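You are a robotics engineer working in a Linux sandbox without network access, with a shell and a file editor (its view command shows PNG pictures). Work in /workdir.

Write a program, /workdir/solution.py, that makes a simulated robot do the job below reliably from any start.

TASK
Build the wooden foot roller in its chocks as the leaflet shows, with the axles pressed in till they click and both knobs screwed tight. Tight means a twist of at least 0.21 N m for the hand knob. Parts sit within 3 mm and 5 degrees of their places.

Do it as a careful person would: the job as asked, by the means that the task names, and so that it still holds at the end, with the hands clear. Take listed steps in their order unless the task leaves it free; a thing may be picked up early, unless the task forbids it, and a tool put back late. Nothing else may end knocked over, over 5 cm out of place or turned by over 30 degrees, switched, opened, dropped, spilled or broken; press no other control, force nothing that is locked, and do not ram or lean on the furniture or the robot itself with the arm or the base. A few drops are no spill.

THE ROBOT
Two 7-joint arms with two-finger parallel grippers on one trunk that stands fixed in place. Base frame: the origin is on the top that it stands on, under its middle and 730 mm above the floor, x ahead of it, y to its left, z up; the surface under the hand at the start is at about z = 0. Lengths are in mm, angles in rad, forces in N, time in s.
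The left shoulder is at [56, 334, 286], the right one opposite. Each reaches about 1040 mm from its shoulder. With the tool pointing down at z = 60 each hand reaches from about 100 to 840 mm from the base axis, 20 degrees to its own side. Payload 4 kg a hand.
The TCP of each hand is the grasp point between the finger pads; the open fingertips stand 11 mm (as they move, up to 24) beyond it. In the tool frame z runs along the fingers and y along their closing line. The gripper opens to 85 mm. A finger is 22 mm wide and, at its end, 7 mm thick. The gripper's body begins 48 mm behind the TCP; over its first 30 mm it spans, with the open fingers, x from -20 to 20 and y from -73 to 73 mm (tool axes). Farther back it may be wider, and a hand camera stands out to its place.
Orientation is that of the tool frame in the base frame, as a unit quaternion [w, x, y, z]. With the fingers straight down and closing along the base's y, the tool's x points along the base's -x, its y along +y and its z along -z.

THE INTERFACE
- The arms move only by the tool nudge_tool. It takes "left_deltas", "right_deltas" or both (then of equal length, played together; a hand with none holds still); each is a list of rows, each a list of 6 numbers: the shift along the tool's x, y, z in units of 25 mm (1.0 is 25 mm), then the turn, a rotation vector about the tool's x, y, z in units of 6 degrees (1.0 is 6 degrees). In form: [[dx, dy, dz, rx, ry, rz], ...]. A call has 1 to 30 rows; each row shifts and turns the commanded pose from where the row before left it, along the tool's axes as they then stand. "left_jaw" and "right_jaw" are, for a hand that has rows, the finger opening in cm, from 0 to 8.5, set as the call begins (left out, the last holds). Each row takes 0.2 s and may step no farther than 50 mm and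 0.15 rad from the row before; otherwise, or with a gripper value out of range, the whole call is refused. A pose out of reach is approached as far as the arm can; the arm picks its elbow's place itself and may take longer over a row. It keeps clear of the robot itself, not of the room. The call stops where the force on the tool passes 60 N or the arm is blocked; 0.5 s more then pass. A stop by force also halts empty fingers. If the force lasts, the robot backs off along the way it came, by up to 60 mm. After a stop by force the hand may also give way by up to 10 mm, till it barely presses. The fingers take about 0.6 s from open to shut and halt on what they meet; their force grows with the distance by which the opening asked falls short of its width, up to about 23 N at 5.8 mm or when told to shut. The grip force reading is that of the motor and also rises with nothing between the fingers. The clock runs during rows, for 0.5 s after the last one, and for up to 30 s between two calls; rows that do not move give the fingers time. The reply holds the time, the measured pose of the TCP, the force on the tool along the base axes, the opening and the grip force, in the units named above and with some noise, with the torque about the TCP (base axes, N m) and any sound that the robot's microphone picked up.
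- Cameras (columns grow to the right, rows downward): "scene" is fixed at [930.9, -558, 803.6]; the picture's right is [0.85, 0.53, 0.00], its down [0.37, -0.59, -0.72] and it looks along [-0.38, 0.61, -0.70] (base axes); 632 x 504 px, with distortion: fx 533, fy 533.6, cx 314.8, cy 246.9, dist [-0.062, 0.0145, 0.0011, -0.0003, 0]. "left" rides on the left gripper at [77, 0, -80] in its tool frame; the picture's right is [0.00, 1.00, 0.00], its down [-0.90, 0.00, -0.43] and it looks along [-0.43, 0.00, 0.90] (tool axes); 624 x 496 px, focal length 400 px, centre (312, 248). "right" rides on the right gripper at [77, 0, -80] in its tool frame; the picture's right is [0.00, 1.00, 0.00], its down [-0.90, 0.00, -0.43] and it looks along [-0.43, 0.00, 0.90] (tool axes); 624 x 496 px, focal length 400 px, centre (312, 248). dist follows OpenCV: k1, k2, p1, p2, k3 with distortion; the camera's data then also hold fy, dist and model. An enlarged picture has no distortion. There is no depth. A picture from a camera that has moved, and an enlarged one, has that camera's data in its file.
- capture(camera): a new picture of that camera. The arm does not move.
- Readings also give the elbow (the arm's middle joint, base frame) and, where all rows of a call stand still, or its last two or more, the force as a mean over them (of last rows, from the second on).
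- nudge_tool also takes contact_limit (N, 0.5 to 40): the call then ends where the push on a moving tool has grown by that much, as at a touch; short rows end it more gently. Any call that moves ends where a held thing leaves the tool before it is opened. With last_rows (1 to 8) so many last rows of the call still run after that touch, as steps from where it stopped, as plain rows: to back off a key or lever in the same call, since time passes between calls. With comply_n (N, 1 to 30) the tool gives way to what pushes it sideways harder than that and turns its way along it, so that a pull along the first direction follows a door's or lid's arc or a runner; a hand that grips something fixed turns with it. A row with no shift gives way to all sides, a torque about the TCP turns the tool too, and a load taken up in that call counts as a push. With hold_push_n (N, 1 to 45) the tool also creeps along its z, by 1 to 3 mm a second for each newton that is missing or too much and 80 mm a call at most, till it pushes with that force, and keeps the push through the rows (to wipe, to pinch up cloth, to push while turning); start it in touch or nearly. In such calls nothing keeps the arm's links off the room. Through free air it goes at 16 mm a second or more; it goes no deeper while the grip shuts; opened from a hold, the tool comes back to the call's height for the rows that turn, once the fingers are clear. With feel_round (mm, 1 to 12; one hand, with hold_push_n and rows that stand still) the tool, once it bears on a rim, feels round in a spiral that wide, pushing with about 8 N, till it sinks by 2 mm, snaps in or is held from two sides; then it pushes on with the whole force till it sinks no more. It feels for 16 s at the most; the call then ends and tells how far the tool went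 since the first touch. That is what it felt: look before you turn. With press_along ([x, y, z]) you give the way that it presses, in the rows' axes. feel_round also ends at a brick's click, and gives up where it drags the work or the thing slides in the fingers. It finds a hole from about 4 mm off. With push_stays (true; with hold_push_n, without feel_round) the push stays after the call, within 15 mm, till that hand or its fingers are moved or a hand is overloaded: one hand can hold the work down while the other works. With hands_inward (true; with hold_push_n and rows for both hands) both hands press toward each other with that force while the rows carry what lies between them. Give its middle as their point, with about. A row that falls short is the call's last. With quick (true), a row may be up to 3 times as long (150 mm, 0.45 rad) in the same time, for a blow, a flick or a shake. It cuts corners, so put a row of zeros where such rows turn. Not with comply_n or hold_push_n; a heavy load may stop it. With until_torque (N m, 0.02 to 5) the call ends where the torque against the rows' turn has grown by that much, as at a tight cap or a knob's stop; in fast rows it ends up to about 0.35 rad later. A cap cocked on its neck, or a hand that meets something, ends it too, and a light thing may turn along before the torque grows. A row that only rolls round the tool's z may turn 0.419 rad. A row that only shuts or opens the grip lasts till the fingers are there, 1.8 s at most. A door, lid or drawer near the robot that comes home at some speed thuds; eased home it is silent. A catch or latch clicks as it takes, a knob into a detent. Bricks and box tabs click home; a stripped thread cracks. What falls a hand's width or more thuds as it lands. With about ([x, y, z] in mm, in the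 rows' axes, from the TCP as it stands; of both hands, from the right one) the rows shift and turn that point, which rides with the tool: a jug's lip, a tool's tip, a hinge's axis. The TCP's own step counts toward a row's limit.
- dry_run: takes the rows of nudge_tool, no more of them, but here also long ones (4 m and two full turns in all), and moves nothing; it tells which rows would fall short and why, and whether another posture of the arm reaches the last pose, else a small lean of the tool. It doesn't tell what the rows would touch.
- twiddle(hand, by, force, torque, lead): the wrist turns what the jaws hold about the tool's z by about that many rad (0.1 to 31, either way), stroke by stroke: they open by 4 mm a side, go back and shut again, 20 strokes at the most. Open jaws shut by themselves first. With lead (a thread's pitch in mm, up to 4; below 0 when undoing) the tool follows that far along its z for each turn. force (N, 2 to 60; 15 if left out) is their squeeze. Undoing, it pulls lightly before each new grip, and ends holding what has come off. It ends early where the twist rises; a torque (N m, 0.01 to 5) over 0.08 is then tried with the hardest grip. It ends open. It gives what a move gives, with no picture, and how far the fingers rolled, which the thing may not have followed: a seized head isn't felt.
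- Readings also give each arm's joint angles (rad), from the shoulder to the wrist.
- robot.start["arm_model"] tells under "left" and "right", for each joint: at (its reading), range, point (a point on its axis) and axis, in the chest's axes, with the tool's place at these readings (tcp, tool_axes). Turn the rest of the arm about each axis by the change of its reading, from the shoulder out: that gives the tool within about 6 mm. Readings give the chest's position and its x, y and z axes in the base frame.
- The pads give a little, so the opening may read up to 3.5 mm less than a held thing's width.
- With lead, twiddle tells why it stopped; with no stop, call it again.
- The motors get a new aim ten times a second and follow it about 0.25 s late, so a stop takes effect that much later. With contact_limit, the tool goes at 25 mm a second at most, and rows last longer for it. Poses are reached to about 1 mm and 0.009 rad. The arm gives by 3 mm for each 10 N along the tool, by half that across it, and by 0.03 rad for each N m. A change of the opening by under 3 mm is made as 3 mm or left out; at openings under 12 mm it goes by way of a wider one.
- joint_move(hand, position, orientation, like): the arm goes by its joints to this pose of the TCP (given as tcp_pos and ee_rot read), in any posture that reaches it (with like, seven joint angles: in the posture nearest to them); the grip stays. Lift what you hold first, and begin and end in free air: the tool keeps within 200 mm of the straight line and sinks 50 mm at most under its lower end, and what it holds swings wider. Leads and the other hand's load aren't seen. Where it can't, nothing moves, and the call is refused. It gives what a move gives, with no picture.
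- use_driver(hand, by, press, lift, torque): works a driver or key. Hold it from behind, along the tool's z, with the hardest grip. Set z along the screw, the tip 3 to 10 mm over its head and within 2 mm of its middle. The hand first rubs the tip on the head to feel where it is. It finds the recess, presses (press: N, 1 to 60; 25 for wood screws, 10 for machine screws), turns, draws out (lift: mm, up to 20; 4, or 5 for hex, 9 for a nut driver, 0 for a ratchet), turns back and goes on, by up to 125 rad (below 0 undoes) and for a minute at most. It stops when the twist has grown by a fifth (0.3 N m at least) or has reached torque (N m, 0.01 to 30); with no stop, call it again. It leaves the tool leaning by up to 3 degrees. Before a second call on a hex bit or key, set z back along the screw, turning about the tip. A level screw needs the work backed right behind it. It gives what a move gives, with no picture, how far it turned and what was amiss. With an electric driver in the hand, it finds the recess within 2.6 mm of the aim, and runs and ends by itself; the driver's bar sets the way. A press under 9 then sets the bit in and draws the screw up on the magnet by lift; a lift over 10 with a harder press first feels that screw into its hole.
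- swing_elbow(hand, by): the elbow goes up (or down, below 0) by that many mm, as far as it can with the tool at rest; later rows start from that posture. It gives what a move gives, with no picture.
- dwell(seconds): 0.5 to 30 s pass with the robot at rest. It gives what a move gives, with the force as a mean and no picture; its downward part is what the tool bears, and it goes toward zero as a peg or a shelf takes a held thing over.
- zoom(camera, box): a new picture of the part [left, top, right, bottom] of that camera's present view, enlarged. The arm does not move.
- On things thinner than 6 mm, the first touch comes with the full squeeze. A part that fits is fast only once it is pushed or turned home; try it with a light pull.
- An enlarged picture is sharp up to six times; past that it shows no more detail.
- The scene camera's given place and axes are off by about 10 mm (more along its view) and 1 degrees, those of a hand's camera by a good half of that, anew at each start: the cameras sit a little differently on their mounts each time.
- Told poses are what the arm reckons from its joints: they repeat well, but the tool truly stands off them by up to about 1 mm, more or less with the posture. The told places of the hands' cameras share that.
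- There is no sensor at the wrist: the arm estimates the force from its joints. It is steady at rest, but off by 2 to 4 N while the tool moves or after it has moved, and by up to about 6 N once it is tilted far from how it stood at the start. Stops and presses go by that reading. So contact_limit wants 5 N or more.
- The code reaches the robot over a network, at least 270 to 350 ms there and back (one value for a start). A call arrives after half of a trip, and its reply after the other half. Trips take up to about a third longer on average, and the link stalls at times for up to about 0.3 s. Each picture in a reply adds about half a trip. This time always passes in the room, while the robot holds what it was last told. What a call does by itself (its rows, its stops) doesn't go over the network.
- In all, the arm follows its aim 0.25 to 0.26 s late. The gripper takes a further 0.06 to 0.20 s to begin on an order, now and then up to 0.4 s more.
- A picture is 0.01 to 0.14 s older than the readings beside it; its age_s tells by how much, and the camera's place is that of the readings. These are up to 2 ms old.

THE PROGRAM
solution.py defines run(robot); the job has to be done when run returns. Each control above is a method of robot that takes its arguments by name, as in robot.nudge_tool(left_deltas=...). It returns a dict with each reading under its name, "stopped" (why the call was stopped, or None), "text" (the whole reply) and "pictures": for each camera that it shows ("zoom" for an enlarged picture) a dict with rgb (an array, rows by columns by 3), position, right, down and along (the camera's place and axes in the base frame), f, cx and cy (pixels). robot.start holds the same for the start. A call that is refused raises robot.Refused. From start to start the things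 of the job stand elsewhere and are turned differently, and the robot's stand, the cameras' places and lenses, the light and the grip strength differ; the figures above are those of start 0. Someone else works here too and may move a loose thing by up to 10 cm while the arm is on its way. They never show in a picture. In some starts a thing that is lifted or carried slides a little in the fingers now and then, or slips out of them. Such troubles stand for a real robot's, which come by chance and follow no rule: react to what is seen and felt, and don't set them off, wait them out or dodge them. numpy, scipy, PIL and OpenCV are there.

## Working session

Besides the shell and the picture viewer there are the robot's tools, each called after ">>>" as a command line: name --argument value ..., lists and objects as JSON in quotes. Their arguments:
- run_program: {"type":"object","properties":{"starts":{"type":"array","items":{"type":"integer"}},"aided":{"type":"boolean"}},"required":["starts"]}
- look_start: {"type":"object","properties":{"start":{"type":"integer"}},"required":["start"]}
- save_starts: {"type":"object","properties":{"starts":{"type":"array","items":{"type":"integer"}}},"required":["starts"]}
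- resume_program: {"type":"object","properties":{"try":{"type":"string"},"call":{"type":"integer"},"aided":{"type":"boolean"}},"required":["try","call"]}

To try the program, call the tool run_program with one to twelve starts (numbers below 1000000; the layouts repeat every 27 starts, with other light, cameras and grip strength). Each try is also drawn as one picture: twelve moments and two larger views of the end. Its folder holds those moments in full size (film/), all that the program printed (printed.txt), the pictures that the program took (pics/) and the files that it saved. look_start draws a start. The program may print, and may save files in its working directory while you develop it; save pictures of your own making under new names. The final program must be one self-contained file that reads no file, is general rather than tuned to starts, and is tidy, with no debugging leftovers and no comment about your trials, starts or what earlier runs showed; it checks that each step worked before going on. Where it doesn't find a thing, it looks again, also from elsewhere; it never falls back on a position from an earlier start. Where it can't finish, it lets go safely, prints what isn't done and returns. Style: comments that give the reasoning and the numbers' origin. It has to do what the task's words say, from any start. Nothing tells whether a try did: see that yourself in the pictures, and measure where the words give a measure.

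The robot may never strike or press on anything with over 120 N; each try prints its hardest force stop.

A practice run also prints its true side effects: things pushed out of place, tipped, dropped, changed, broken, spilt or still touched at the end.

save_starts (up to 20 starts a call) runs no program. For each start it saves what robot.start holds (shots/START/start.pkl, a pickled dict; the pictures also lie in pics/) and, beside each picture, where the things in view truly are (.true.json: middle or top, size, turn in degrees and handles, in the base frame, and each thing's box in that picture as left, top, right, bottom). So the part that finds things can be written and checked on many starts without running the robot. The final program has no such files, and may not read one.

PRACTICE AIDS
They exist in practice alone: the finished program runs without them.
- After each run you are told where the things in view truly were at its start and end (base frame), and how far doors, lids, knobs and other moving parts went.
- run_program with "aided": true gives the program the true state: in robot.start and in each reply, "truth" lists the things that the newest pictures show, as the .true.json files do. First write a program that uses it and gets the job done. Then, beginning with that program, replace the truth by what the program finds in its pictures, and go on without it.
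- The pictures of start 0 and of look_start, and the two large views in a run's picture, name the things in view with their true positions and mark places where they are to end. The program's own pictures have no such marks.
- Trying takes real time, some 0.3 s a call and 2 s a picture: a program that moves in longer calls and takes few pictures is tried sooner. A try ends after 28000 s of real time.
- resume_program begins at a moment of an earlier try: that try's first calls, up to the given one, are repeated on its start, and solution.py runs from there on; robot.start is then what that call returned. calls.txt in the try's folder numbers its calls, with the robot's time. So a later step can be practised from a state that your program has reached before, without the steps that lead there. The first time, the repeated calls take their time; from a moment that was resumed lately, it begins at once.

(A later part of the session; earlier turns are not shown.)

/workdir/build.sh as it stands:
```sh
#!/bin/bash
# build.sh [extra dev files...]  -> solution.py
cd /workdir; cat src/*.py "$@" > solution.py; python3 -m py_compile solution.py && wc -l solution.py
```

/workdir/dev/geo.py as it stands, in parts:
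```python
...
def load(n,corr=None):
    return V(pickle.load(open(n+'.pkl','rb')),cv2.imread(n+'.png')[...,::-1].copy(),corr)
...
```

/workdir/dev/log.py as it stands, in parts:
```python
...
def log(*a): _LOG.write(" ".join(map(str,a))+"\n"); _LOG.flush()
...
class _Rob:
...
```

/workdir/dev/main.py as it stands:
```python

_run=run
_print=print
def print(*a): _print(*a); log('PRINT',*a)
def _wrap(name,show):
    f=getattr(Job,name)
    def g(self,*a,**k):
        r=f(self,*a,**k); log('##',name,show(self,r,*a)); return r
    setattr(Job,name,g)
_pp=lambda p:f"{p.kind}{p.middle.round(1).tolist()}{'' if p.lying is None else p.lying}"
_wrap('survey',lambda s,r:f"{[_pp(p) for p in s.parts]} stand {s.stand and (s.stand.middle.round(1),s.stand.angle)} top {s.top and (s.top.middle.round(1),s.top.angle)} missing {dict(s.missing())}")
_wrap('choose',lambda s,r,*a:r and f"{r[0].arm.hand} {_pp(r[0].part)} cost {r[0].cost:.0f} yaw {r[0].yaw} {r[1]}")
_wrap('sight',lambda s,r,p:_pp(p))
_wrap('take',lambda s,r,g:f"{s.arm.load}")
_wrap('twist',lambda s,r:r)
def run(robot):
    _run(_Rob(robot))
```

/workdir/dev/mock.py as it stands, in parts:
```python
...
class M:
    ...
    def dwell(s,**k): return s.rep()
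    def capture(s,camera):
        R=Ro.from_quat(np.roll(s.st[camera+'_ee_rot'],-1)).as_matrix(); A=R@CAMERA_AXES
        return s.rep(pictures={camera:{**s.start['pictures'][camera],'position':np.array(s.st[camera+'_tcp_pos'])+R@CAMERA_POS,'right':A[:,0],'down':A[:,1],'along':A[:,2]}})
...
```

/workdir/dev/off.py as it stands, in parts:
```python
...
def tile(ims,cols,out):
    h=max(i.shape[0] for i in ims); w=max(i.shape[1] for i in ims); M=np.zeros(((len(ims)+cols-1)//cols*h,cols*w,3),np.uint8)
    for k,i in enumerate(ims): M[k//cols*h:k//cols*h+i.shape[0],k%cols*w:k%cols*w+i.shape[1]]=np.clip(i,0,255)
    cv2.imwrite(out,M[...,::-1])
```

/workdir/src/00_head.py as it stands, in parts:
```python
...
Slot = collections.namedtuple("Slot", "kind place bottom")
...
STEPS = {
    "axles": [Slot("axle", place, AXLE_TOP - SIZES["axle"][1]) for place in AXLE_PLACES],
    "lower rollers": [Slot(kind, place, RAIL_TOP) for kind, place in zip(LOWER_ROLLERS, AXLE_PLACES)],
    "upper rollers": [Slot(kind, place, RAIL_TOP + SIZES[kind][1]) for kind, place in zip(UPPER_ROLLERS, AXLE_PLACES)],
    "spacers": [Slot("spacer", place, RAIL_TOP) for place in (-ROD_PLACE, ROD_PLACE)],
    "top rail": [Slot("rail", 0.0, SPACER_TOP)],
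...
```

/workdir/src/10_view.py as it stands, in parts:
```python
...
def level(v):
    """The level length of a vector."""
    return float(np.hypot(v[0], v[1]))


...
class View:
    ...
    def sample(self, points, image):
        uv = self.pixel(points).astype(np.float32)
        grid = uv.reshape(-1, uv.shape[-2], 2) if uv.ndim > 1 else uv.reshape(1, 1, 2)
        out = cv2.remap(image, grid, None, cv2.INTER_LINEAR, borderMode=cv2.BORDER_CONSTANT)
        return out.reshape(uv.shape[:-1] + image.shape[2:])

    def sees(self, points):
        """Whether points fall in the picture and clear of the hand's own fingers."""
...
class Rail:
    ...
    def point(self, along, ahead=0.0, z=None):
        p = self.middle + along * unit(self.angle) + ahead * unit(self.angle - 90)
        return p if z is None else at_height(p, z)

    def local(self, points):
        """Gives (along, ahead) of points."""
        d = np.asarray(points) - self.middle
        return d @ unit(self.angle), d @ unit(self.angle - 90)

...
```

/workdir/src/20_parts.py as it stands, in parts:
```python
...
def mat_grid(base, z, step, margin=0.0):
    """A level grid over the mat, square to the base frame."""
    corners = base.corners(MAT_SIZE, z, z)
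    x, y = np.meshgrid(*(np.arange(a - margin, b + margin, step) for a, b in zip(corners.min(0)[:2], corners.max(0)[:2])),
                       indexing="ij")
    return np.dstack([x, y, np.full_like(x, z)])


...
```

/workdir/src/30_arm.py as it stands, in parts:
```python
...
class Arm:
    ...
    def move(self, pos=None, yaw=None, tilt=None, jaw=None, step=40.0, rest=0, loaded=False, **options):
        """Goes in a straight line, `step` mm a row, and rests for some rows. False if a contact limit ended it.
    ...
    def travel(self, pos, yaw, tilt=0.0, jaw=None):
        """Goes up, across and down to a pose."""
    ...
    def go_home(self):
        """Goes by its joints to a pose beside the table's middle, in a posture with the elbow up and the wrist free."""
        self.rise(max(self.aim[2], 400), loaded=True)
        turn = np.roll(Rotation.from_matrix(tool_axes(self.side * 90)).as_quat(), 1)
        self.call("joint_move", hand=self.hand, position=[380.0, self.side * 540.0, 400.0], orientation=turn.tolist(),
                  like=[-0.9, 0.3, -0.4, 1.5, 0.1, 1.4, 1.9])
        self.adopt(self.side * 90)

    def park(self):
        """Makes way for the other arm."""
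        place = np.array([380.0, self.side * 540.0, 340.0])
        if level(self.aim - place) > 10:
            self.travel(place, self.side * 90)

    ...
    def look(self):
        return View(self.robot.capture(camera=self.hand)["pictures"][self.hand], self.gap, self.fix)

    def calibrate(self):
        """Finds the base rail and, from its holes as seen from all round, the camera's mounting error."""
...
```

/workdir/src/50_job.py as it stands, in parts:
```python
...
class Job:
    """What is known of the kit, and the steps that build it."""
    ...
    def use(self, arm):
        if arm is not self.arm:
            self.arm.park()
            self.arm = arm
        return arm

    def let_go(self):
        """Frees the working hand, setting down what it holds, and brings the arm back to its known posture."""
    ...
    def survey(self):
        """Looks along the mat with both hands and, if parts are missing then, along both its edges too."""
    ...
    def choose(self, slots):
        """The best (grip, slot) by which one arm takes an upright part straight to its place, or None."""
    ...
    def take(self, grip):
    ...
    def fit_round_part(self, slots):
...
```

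View /workdir/runs/014_start27/film.png

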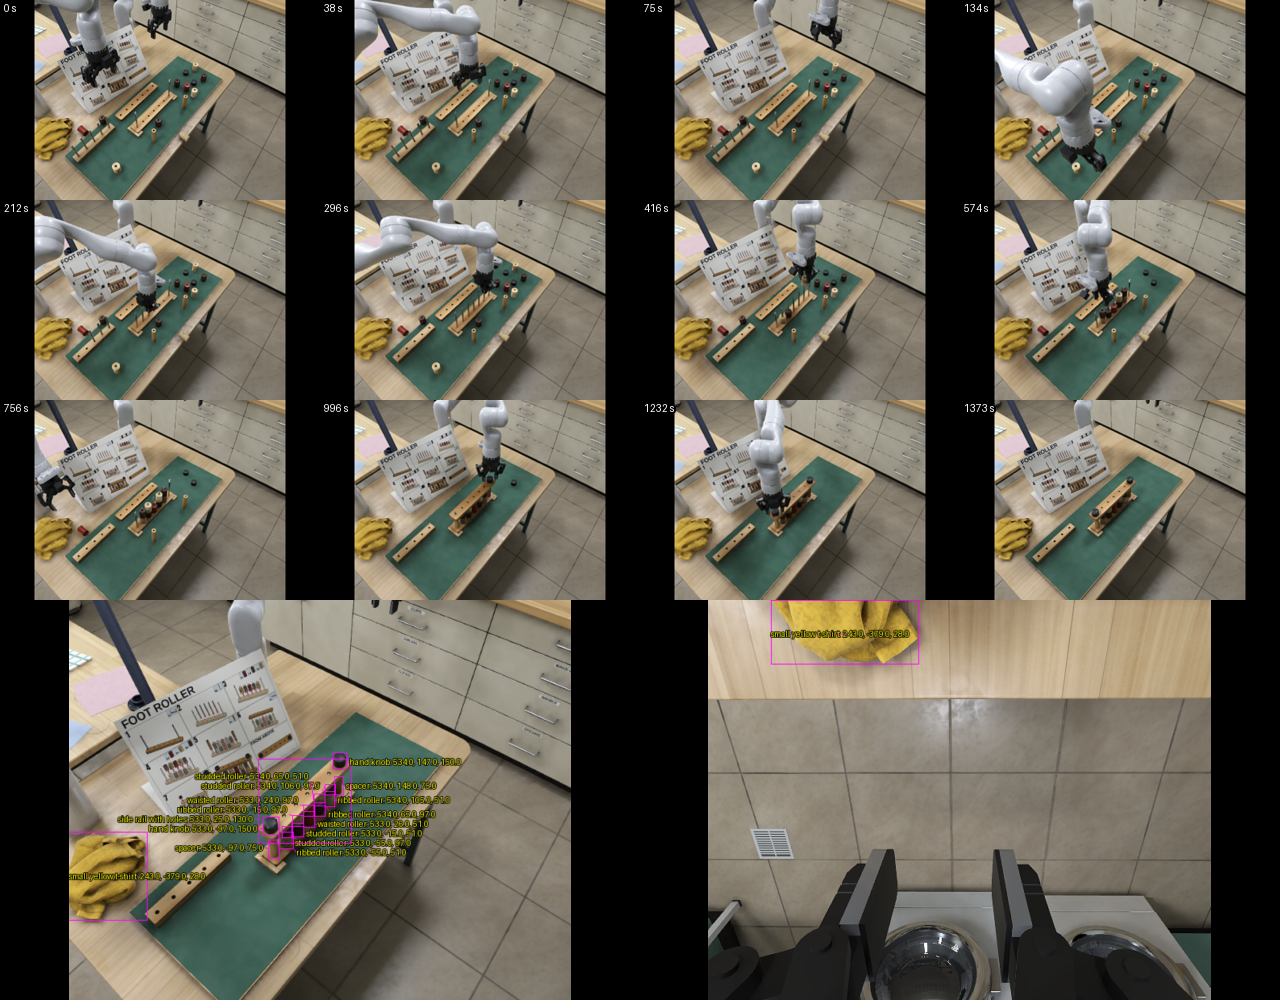

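```bash
cd /workdir && cat > dev/e10.py <<'EOF'

def run(robot):
    robot=_Rob(robot); j=Job(robot); rng=np.random.default_rng(int(abs(robot.start['right_tcp_pos'][1])*10))
    for a in j.arms: a.go_home()
    for a in j.arms: j.use(a).calibrate()
    j.survey()
    def state(tag):
        robot.capture(camera='scene'); log('STATE',tag,[(t['name'][:6],[round(c) for c in t['centre']],t['tilt']) for t in robot.truth])
    slots=lambda n:[s for s in STEPS[n] if s in j.open]
    for _ in range(3): j.fit_round_part(slots('axles'))
    for n in ['axles']*2+['knobs']*2+['lower rollers']*4+['upper rollers']*3+['spacers']:
        try:
            c=j.choose(slots(n)) or j.choose([Slot('knob',0,138)])
            if not c: continue
            g,s=c; j.take(g); a=j.arm; to=a.rail.point(s.place,0,a.aim[2]); f=rng.uniform(.1,.85); p=a.aim+f*(to-a.aim)
            a.move(p); way=(to-p)/level(to-p); k=a.load.kind; a.load=None
            a.move(p+60*way,jaw=60,step=48,rest=4); state(f'{k} from {p.round()} off {np.round(a.rail.local(p))}')
            if s in j.open and s.kind!='axle' and 0: j.open.remove(s)
        except Setback as e: log('PRINT',e); j.let_go()
    for ahead in(0,-150,170):
        for a in sorted(j.arms,key=lambda a:a is not j.arm):
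            j.use(a)
            for al in(440,330,220,110,0): a.travel(a.rail.point(a.side*al,ahead,310),a.side*90,jaw=85); a.look()
    j.arm.park(); state('end')
EOF
./build.sh dev/log.py dev/main.py dev/e10.py && sed -i 's/    def capture(s,camera):/    def capture(s,camera):\n        if camera=="scene": return s.rep(truth=T)/' dev/mock.py && timeout 280 python3 dev/mock.py 1 | tail -3
```

```text
1453 solution.py
307 calls /tmp/tmpem6em37s
```

>>> run_program --starts '[28,29,39]' --aided true

```text
start 28: the program ran to its end; ended at 549 s after 314 calls; force stops 0; side effects: none; picture: runs/015_start28/film.png
truly, at the start (base frame, mm): ribbed roller middle [605.0, -395.0, 35.0], turned 50.0 degrees; studded roller middle [611.0, 267.0, 35.0], turned -129.0 degrees; waisted roller middle [577.0, 140.0, 35.0], turned 105.0 degrees; studded roller middle [635.0, -239.0, 35.0], turned -33.0 degrees; ribbed roller middle [554.0, 231.0, 35.0], turned -162.0 degrees; studded roller middle [628.0, -135.0, 35.0], turned 103.0 degrees; ribbed roller middle [500.0, -276.0, 35.0], turned 58.0 degrees; waisted roller middle [511.0, -345.0, 35.0], turned 157.0 degrees; ribbed roller middle [628.0, 145.0, 35.0], turned 90.0 degrees; studded roller middle [469.0, 215.0, 35.0], turned 180.0 degrees; spacer middle [633.0, -195.0, 59.0], turned 90.0 degrees; spacer middle [633.0, 45.0, 59.0], turned 90.0 degrees; side rail with holes middle [423.0, -75.0, 20.0], turned 90.0 degrees; axle middle [438.0, -465.0, 76.0], turned 90.0 degrees; axle middle [438.0, -420.0, 76.0], turned 90.0 degrees; axle middle [438.0, -375.0, 76.0], turned 90.0 degrees
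truly, at the end (base frame, mm): ribbed roller middle [595.0, -196.0, 27.0], turned 84.0 degrees; studded roller middle [617.0, 63.0, 27.0], turned 120.0 degrees; waisted roller middle [546.0, 8.0, 51.0], turned 127.0 degrees; studded roller middle [635.0, -239.0, 35.0], turned -33.0 degrees; ribbed roller middle [548.0, 178.0, 35.0], turned -157.0 degrees; studded roller middle [628.0, -135.0, 35.0], turned 103.0 degrees; ribbed roller middle [499.0, -276.0, 35.0], turned 59.0 degrees; waisted roller middle [435.0, -182.0, 43.0], turned -48.0 degrees; ribbed roller middle [619.0, 132.0, 27.0], turned 140.0 degrees; studded roller middle [485.0, 96.0, 33.0], turned -98.0 degrees; spacer middle [530.0, -298.0, 21.0], turned -169.0 degrees; spacer middle [635.0, 44.0, 59.0], turned 94.0 degrees; side rail with holes middle [423.0, -75.0, 20.0], turned 90.0 degrees; axle middle [533.0, -155.0, 76.0], turned 90.0 degrees; axle middle [533.0, -115.0, 76.0], turned 85.0 degrees; axle middle [533.0, -75.0, 76.0], turned 82.0 degrees

start 29: the program ran to its end; ended at 531 s after 310 calls; force stops 0; side effects: none; picture: runs/015_start29/film.png
truly, at the start (base frame, mm): ribbed roller middle [631.0, 44.0, 35.0], turned -170.0 degrees; studded roller middle [579.0, 248.0, 35.0], turned -64.0 degrees; waisted roller middle [608.0, 372.0, 35.0], turned -143.0 degrees; studded roller middle [545.0, -177.0, 35.0], turned 137.0 degrees; ribbed roller middle [449.0, 406.0, 35.0], turned -177.0 degrees; studded roller middle [677.0, -290.0, 35.0], turned -97.0 degrees; ribbed roller middle [620.0, -305.0, 35.0], turned -152.0 degrees; waisted roller middle [558.0, -239.0, 35.0], turned 117.0 degrees; ribbed roller middle [633.0, 234.0, 35.0], turned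 123.0 degrees; studded roller middle [539.0, 357.0, 35.0], turned 72.0 degrees; spacer middle [633.0, -95.0, 59.0], turned 90.0 degrees; spacer middle [633.0, 145.0, 59.0], turned 90.0 degrees; side rail with holes middle [423.0, 25.0, 20.0], turned 90.0 degrees; axle middle [438.0, -365.0, 76.0], turned 90.0 degrees; axle middle [438.0, -320.0, 76.0], turned 90.0 degrees; axle middle [438.0, -275.0, 76.0], turned 90.0 degrees
truly, at the end (base frame, mm): ribbed roller middle [631.0, 44.0, 35.0], turned -169.0 degrees; studded roller middle [573.0, 218.0, 28.0], turned -27.0 degrees; waisted roller middle [575.0, 347.0, 27.0], turned -159.0 degrees; studded roller middle [545.0, -177.0, 35.0], turned 138.0 degrees; ribbed roller middle [474.0, 315.0, 35.0], turned -170.0 degrees; studded roller middle [677.0, -290.0, 35.0], turned -96.0 degrees; ribbed roller middle [620.0, -305.0, 35.0], turned -152.0 degrees; waisted roller middle [558.0, -239.0, 35.0], turned 117.0 degrees; ribbed roller middle [546.0, 123.0, 51.0], turned 142.0 degrees; studded roller middle [538.0, 219.0, 35.0], turned 73.0 degrees; spacer middle [633.0, -95.0, 59.0], turned 90.0 degrees; spacer middle [586.0, 145.0, 59.0], turned 88.0 degrees; side rail with holes middle [423.0, 25.0, 20.0], turned 90.0 degrees; axle middle [533.0, -55.0, 76.0], turned 89.0 degrees; axle middle [533.0, -15.0, 76.0], turned 89.0 degrees; axle middle [533.0, 25.0, 76.0], turned 90.0 degrees

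start 39: the program ran to its end; ended at 548 s after 308 calls; force stops 0; side effects: none; picture: runs/015_start39/film.png
truly, at the start (base frame, mm): ribbed roller middle [680.0, -169.0, 35.0], turned -88.0 degrees; studded roller middle [611.0, 263.0, 35.0], turned -8.0 degrees; waisted roller middle [447.0, 188.0, 35.0], turned 73.0 degrees; studded roller middle [382.0, -407.0, 35.0], turned 58.0 degrees; ribbed roller middle [553.0, 285.0, 35.0], turned 90.0 degrees; studded roller middle [609.0, -427.0, 35.0], turned 159.0 degrees; ribbed roller middle [644.0, -341.0, 35.0], turned 7.0 degrees; waisted roller middle [495.0, -392.0, 35.0], turned 14.0 degrees; ribbed roller middle [591.0, 205.0, 35.0], turned 68.0 degrees; studded roller middle [485.0, 311.0, 35.0], turned -80.0 degrees; spacer middle [633.0, -195.0, 59.0], turned 90.0 degrees; spacer middle [633.0, 45.0, 59.0], turned 90.0 degrees; side rail with holes middle [423.0, -75.0, 20.0], turned 90.0 degrees; axle middle [438.0, -465.0, 76.0], turned 90.0 degrees; axle middle [438.0, -420.0, 76.0], turned 90.0 degrees; axle middle [438.0, -375.0, 76.0], turned 90.0 degrees
truly, at the end (base frame, mm): ribbed roller middle [680.0, -169.0, 35.0], turned -88.0 degrees; studded roller middle [615.0, 66.0, 27.0], turned 131.0 degrees; waisted roller middle [473.0, 36.0, 32.0], turned 53.0 degrees; studded roller middle [382.0, -407.0, 35.0], turned 58.0 degrees; ribbed roller middle [543.0, 191.0, 27.0], turned -2.0 degrees; studded roller middle [587.0, -299.0, 27.0], turned -142.0 degrees; ribbed roller middle [641.0, -292.0, 27.0], turned 57.0 degrees; waisted roller middle [495.0, -392.0, 35.0], turned 14.0 degrees; ribbed roller middle [604.0, 117.0, 27.0], turned 105.0 degrees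; studded roller middle [457.0, 160.0, 35.0], turned -153.0 degrees; spacer middle [595.0, -196.0, 59.0], turned 90.0 degrees; spacer middle [633.0, 45.0, 59.0], turned 90.0 degrees; side rail with holes middle [423.0, -75.0, 20.0], turned 90.0 degrees; axle middle [532.0, -156.0, 76.0], turned 89.0 degrees; axle middle [532.0, -116.0, 76.0], turned 90.0 degrees; axle middle [532.0, -76.0, 76.0], turned 89.0 degrees
```

```bash
cd /workdir; cat > tmp/drops.py <<'EOF'
import sys,ast,re
for d in sys.argv[1:]:
    prev=None; print(d)
    for l in open(d+'/log.txt'):
        if l.startswith('PRINT'): print('  ',l.strip())
        if l.startswith('STATE'):
            i=l.index("[('"); cur=ast.literal_eval(l[i:]); seen=globals().setdefault('S'+d[-2:],[])
            new=[c for c in cur if not any(c[0]==p[0] and max(abs(a-b) for a,b in zip(c[1],p[1]))<3 for p in seen)]
            print('  ',l[6:i],new if seen else [c for c in new if c[0]=='axle']); seen+=new
EOF
python3 tmp/drops.py runs/015_*
```

```text
runs/015_start28
   axle from [ 501. -132.  251.] off [-57. -31.]  [('axle', [533, -155, 76], 0), ('axle', [533, -115, 76], 0), ('axle', [533, -75, 76], 0)]
   axle from [ 461. -223.  252.] off [-148.  -71.]  []
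   knob from [496. 278. 204.] off [354. -36.]  []
   knob from [513.  87. 204.] off [164. -20.]  []
   ribbed from [551. 189. 232.] off [265.  18.]  [('ribbed', [548, 178, 35], 0)]
   studded from [578. 138. 225.] off [215.  45.]  [('studde', [617, 64, 27], 90)]
   studded from [504.  74. 225.] off [151. -28.]  [('studde', [485, 96, 33], 106)]
   ribbed from [603. 107. 225.] off [183.  70.]  [('ribbed', [619, 132, 27], 90)]
   waisted from [556.  40. 226.] off [116.  24.]  [('waiste', [546, 8, 51], 0)]
   ribbed from [ 556. -209.  227.] off [-133.   24.]  [('ribbed', [594, -197, 27], 90)]
   waisted from [ 522. -202.  228.] off [-127.  -10.]  [('waiste', [435, -182, 43], 90)]
   spacer from [ 567. -197.  273.] off [-121.   35.]  [('spacer', [530, -298, 21], 90)]
   end  []
runs/015_start29
   axle from [ 476. -111.  251.] off [-136.  -57.]  [('axle', [533, -55, 76], 0), ('axle', [533, -15, 76], 0), ('axle', [533, 25, 76], 0)]
   axle from [485. -60. 251.] off [-86. -48.]  []
   knob from [456. 263. 205.] off [238. -77.]  []
   knob from [522. 175. 205.] off [150. -11.]  []
   ribbed from [468. 336. 226.] off [311. -65.]  [('ribbed', [474, 315, 35], 0)]
   studded from [536. 240. 227.] off [215.   3.]  [('studde', [538, 219, 35], 0)]
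   waisted from [598. 327. 225.] off [302.  65.]  [('waiste', [575, 347, 27], 90)]
   ribbed from [560. 141. 226.] off [116.  28.]  [('ribbed', [546, 123, 51], 0)]
   PRINT the hand met something on its way down to a part
   PRINT the hand met something on its way down to a part
   studded from [561. 195. 226.] off [170.  28.]  [('studde', [573, 218, 28], 90)]
   spacer from [590. 146. 274.] off [121.  58.]  [('spacer', [586, 145, 59], 0)]
   end  []
runs/015_start39
   axle from [ 448. -299.  252.] off [-224.  -84.]  [('axle', [532, -156, 76], 0), ('axle', [532, -116, 76], 0), ('axle', [532, -76, 76], 0)]
   PRINT the hand met something on its way down to a part
   knob from [528. 118. 203.] off [193.  -4.]  []
   knob from [506. 223. 204.] off [298. -26.]  []
   studded from [506. 147. 226.] off [222. -26.]  [('studde', [457, 160, 35], 180)]
   ribbed from [543. 163. 226.] off [238.  11.]  [('ribbed', [543, 191, 27], 90)]
   studded from [561.  75. 226.] off [150.  29.]  [('studde', [615, 66, 27], 90)]
   ribbed from [571. 140. 226.] off [215.  39.]  [('ribbed', [604, 117, 27], 90)]
   waisted from [493.  40. 226.] off [115. -38.]  [('waiste', [473, 36, 32], 100)]
   studded from [ 569. -285.  226.] off [-210.   37.]  [('studde', [587, -299, 27], 90)]
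   ribbed from [ 625. -303.  225.] off [-228.   93.]  [('ribbed', [641, -292, 27], 90)]
   spacer from [ 622. -195.  273.] off [-120.   89.]  [('spacer', [592, -195, 60], 4)]
   end  [('spacer', [595, -196, 59], 0)]
```

```bash
cd /workdir
cat > tmp/ortho.py <<'EOF'
import sys; sys.path.insert(0,'dev')
from off import *
ims=[]
for d in sys.argv[1:]:
    fs=sorted(glob.glob(d+'/v*.pkl'))[-30:]; vs=[load(f[:-4]) for f in fs]; b=vs[0].rail
    g=mat_grid(b,20,0.7,50); best=np.full(g.shape[:2],1e9); im=np.zeros(g.shape)
    for v in vs:
        dist=np.where(v.sees(g),np.hypot(*(g-v.pos)[...,:2].transpose(2,0,1)),1e9); m=dist<best; im[m]=v.sample(g,v.rgb)[m]*105/v.light; best=np.minimum(best,dist)
    ims.append(im)
tile(ims,1,'tmp/a.png')
EOF
python3 tmp/ortho.py runs/015_*
```

```text
(no output)
```

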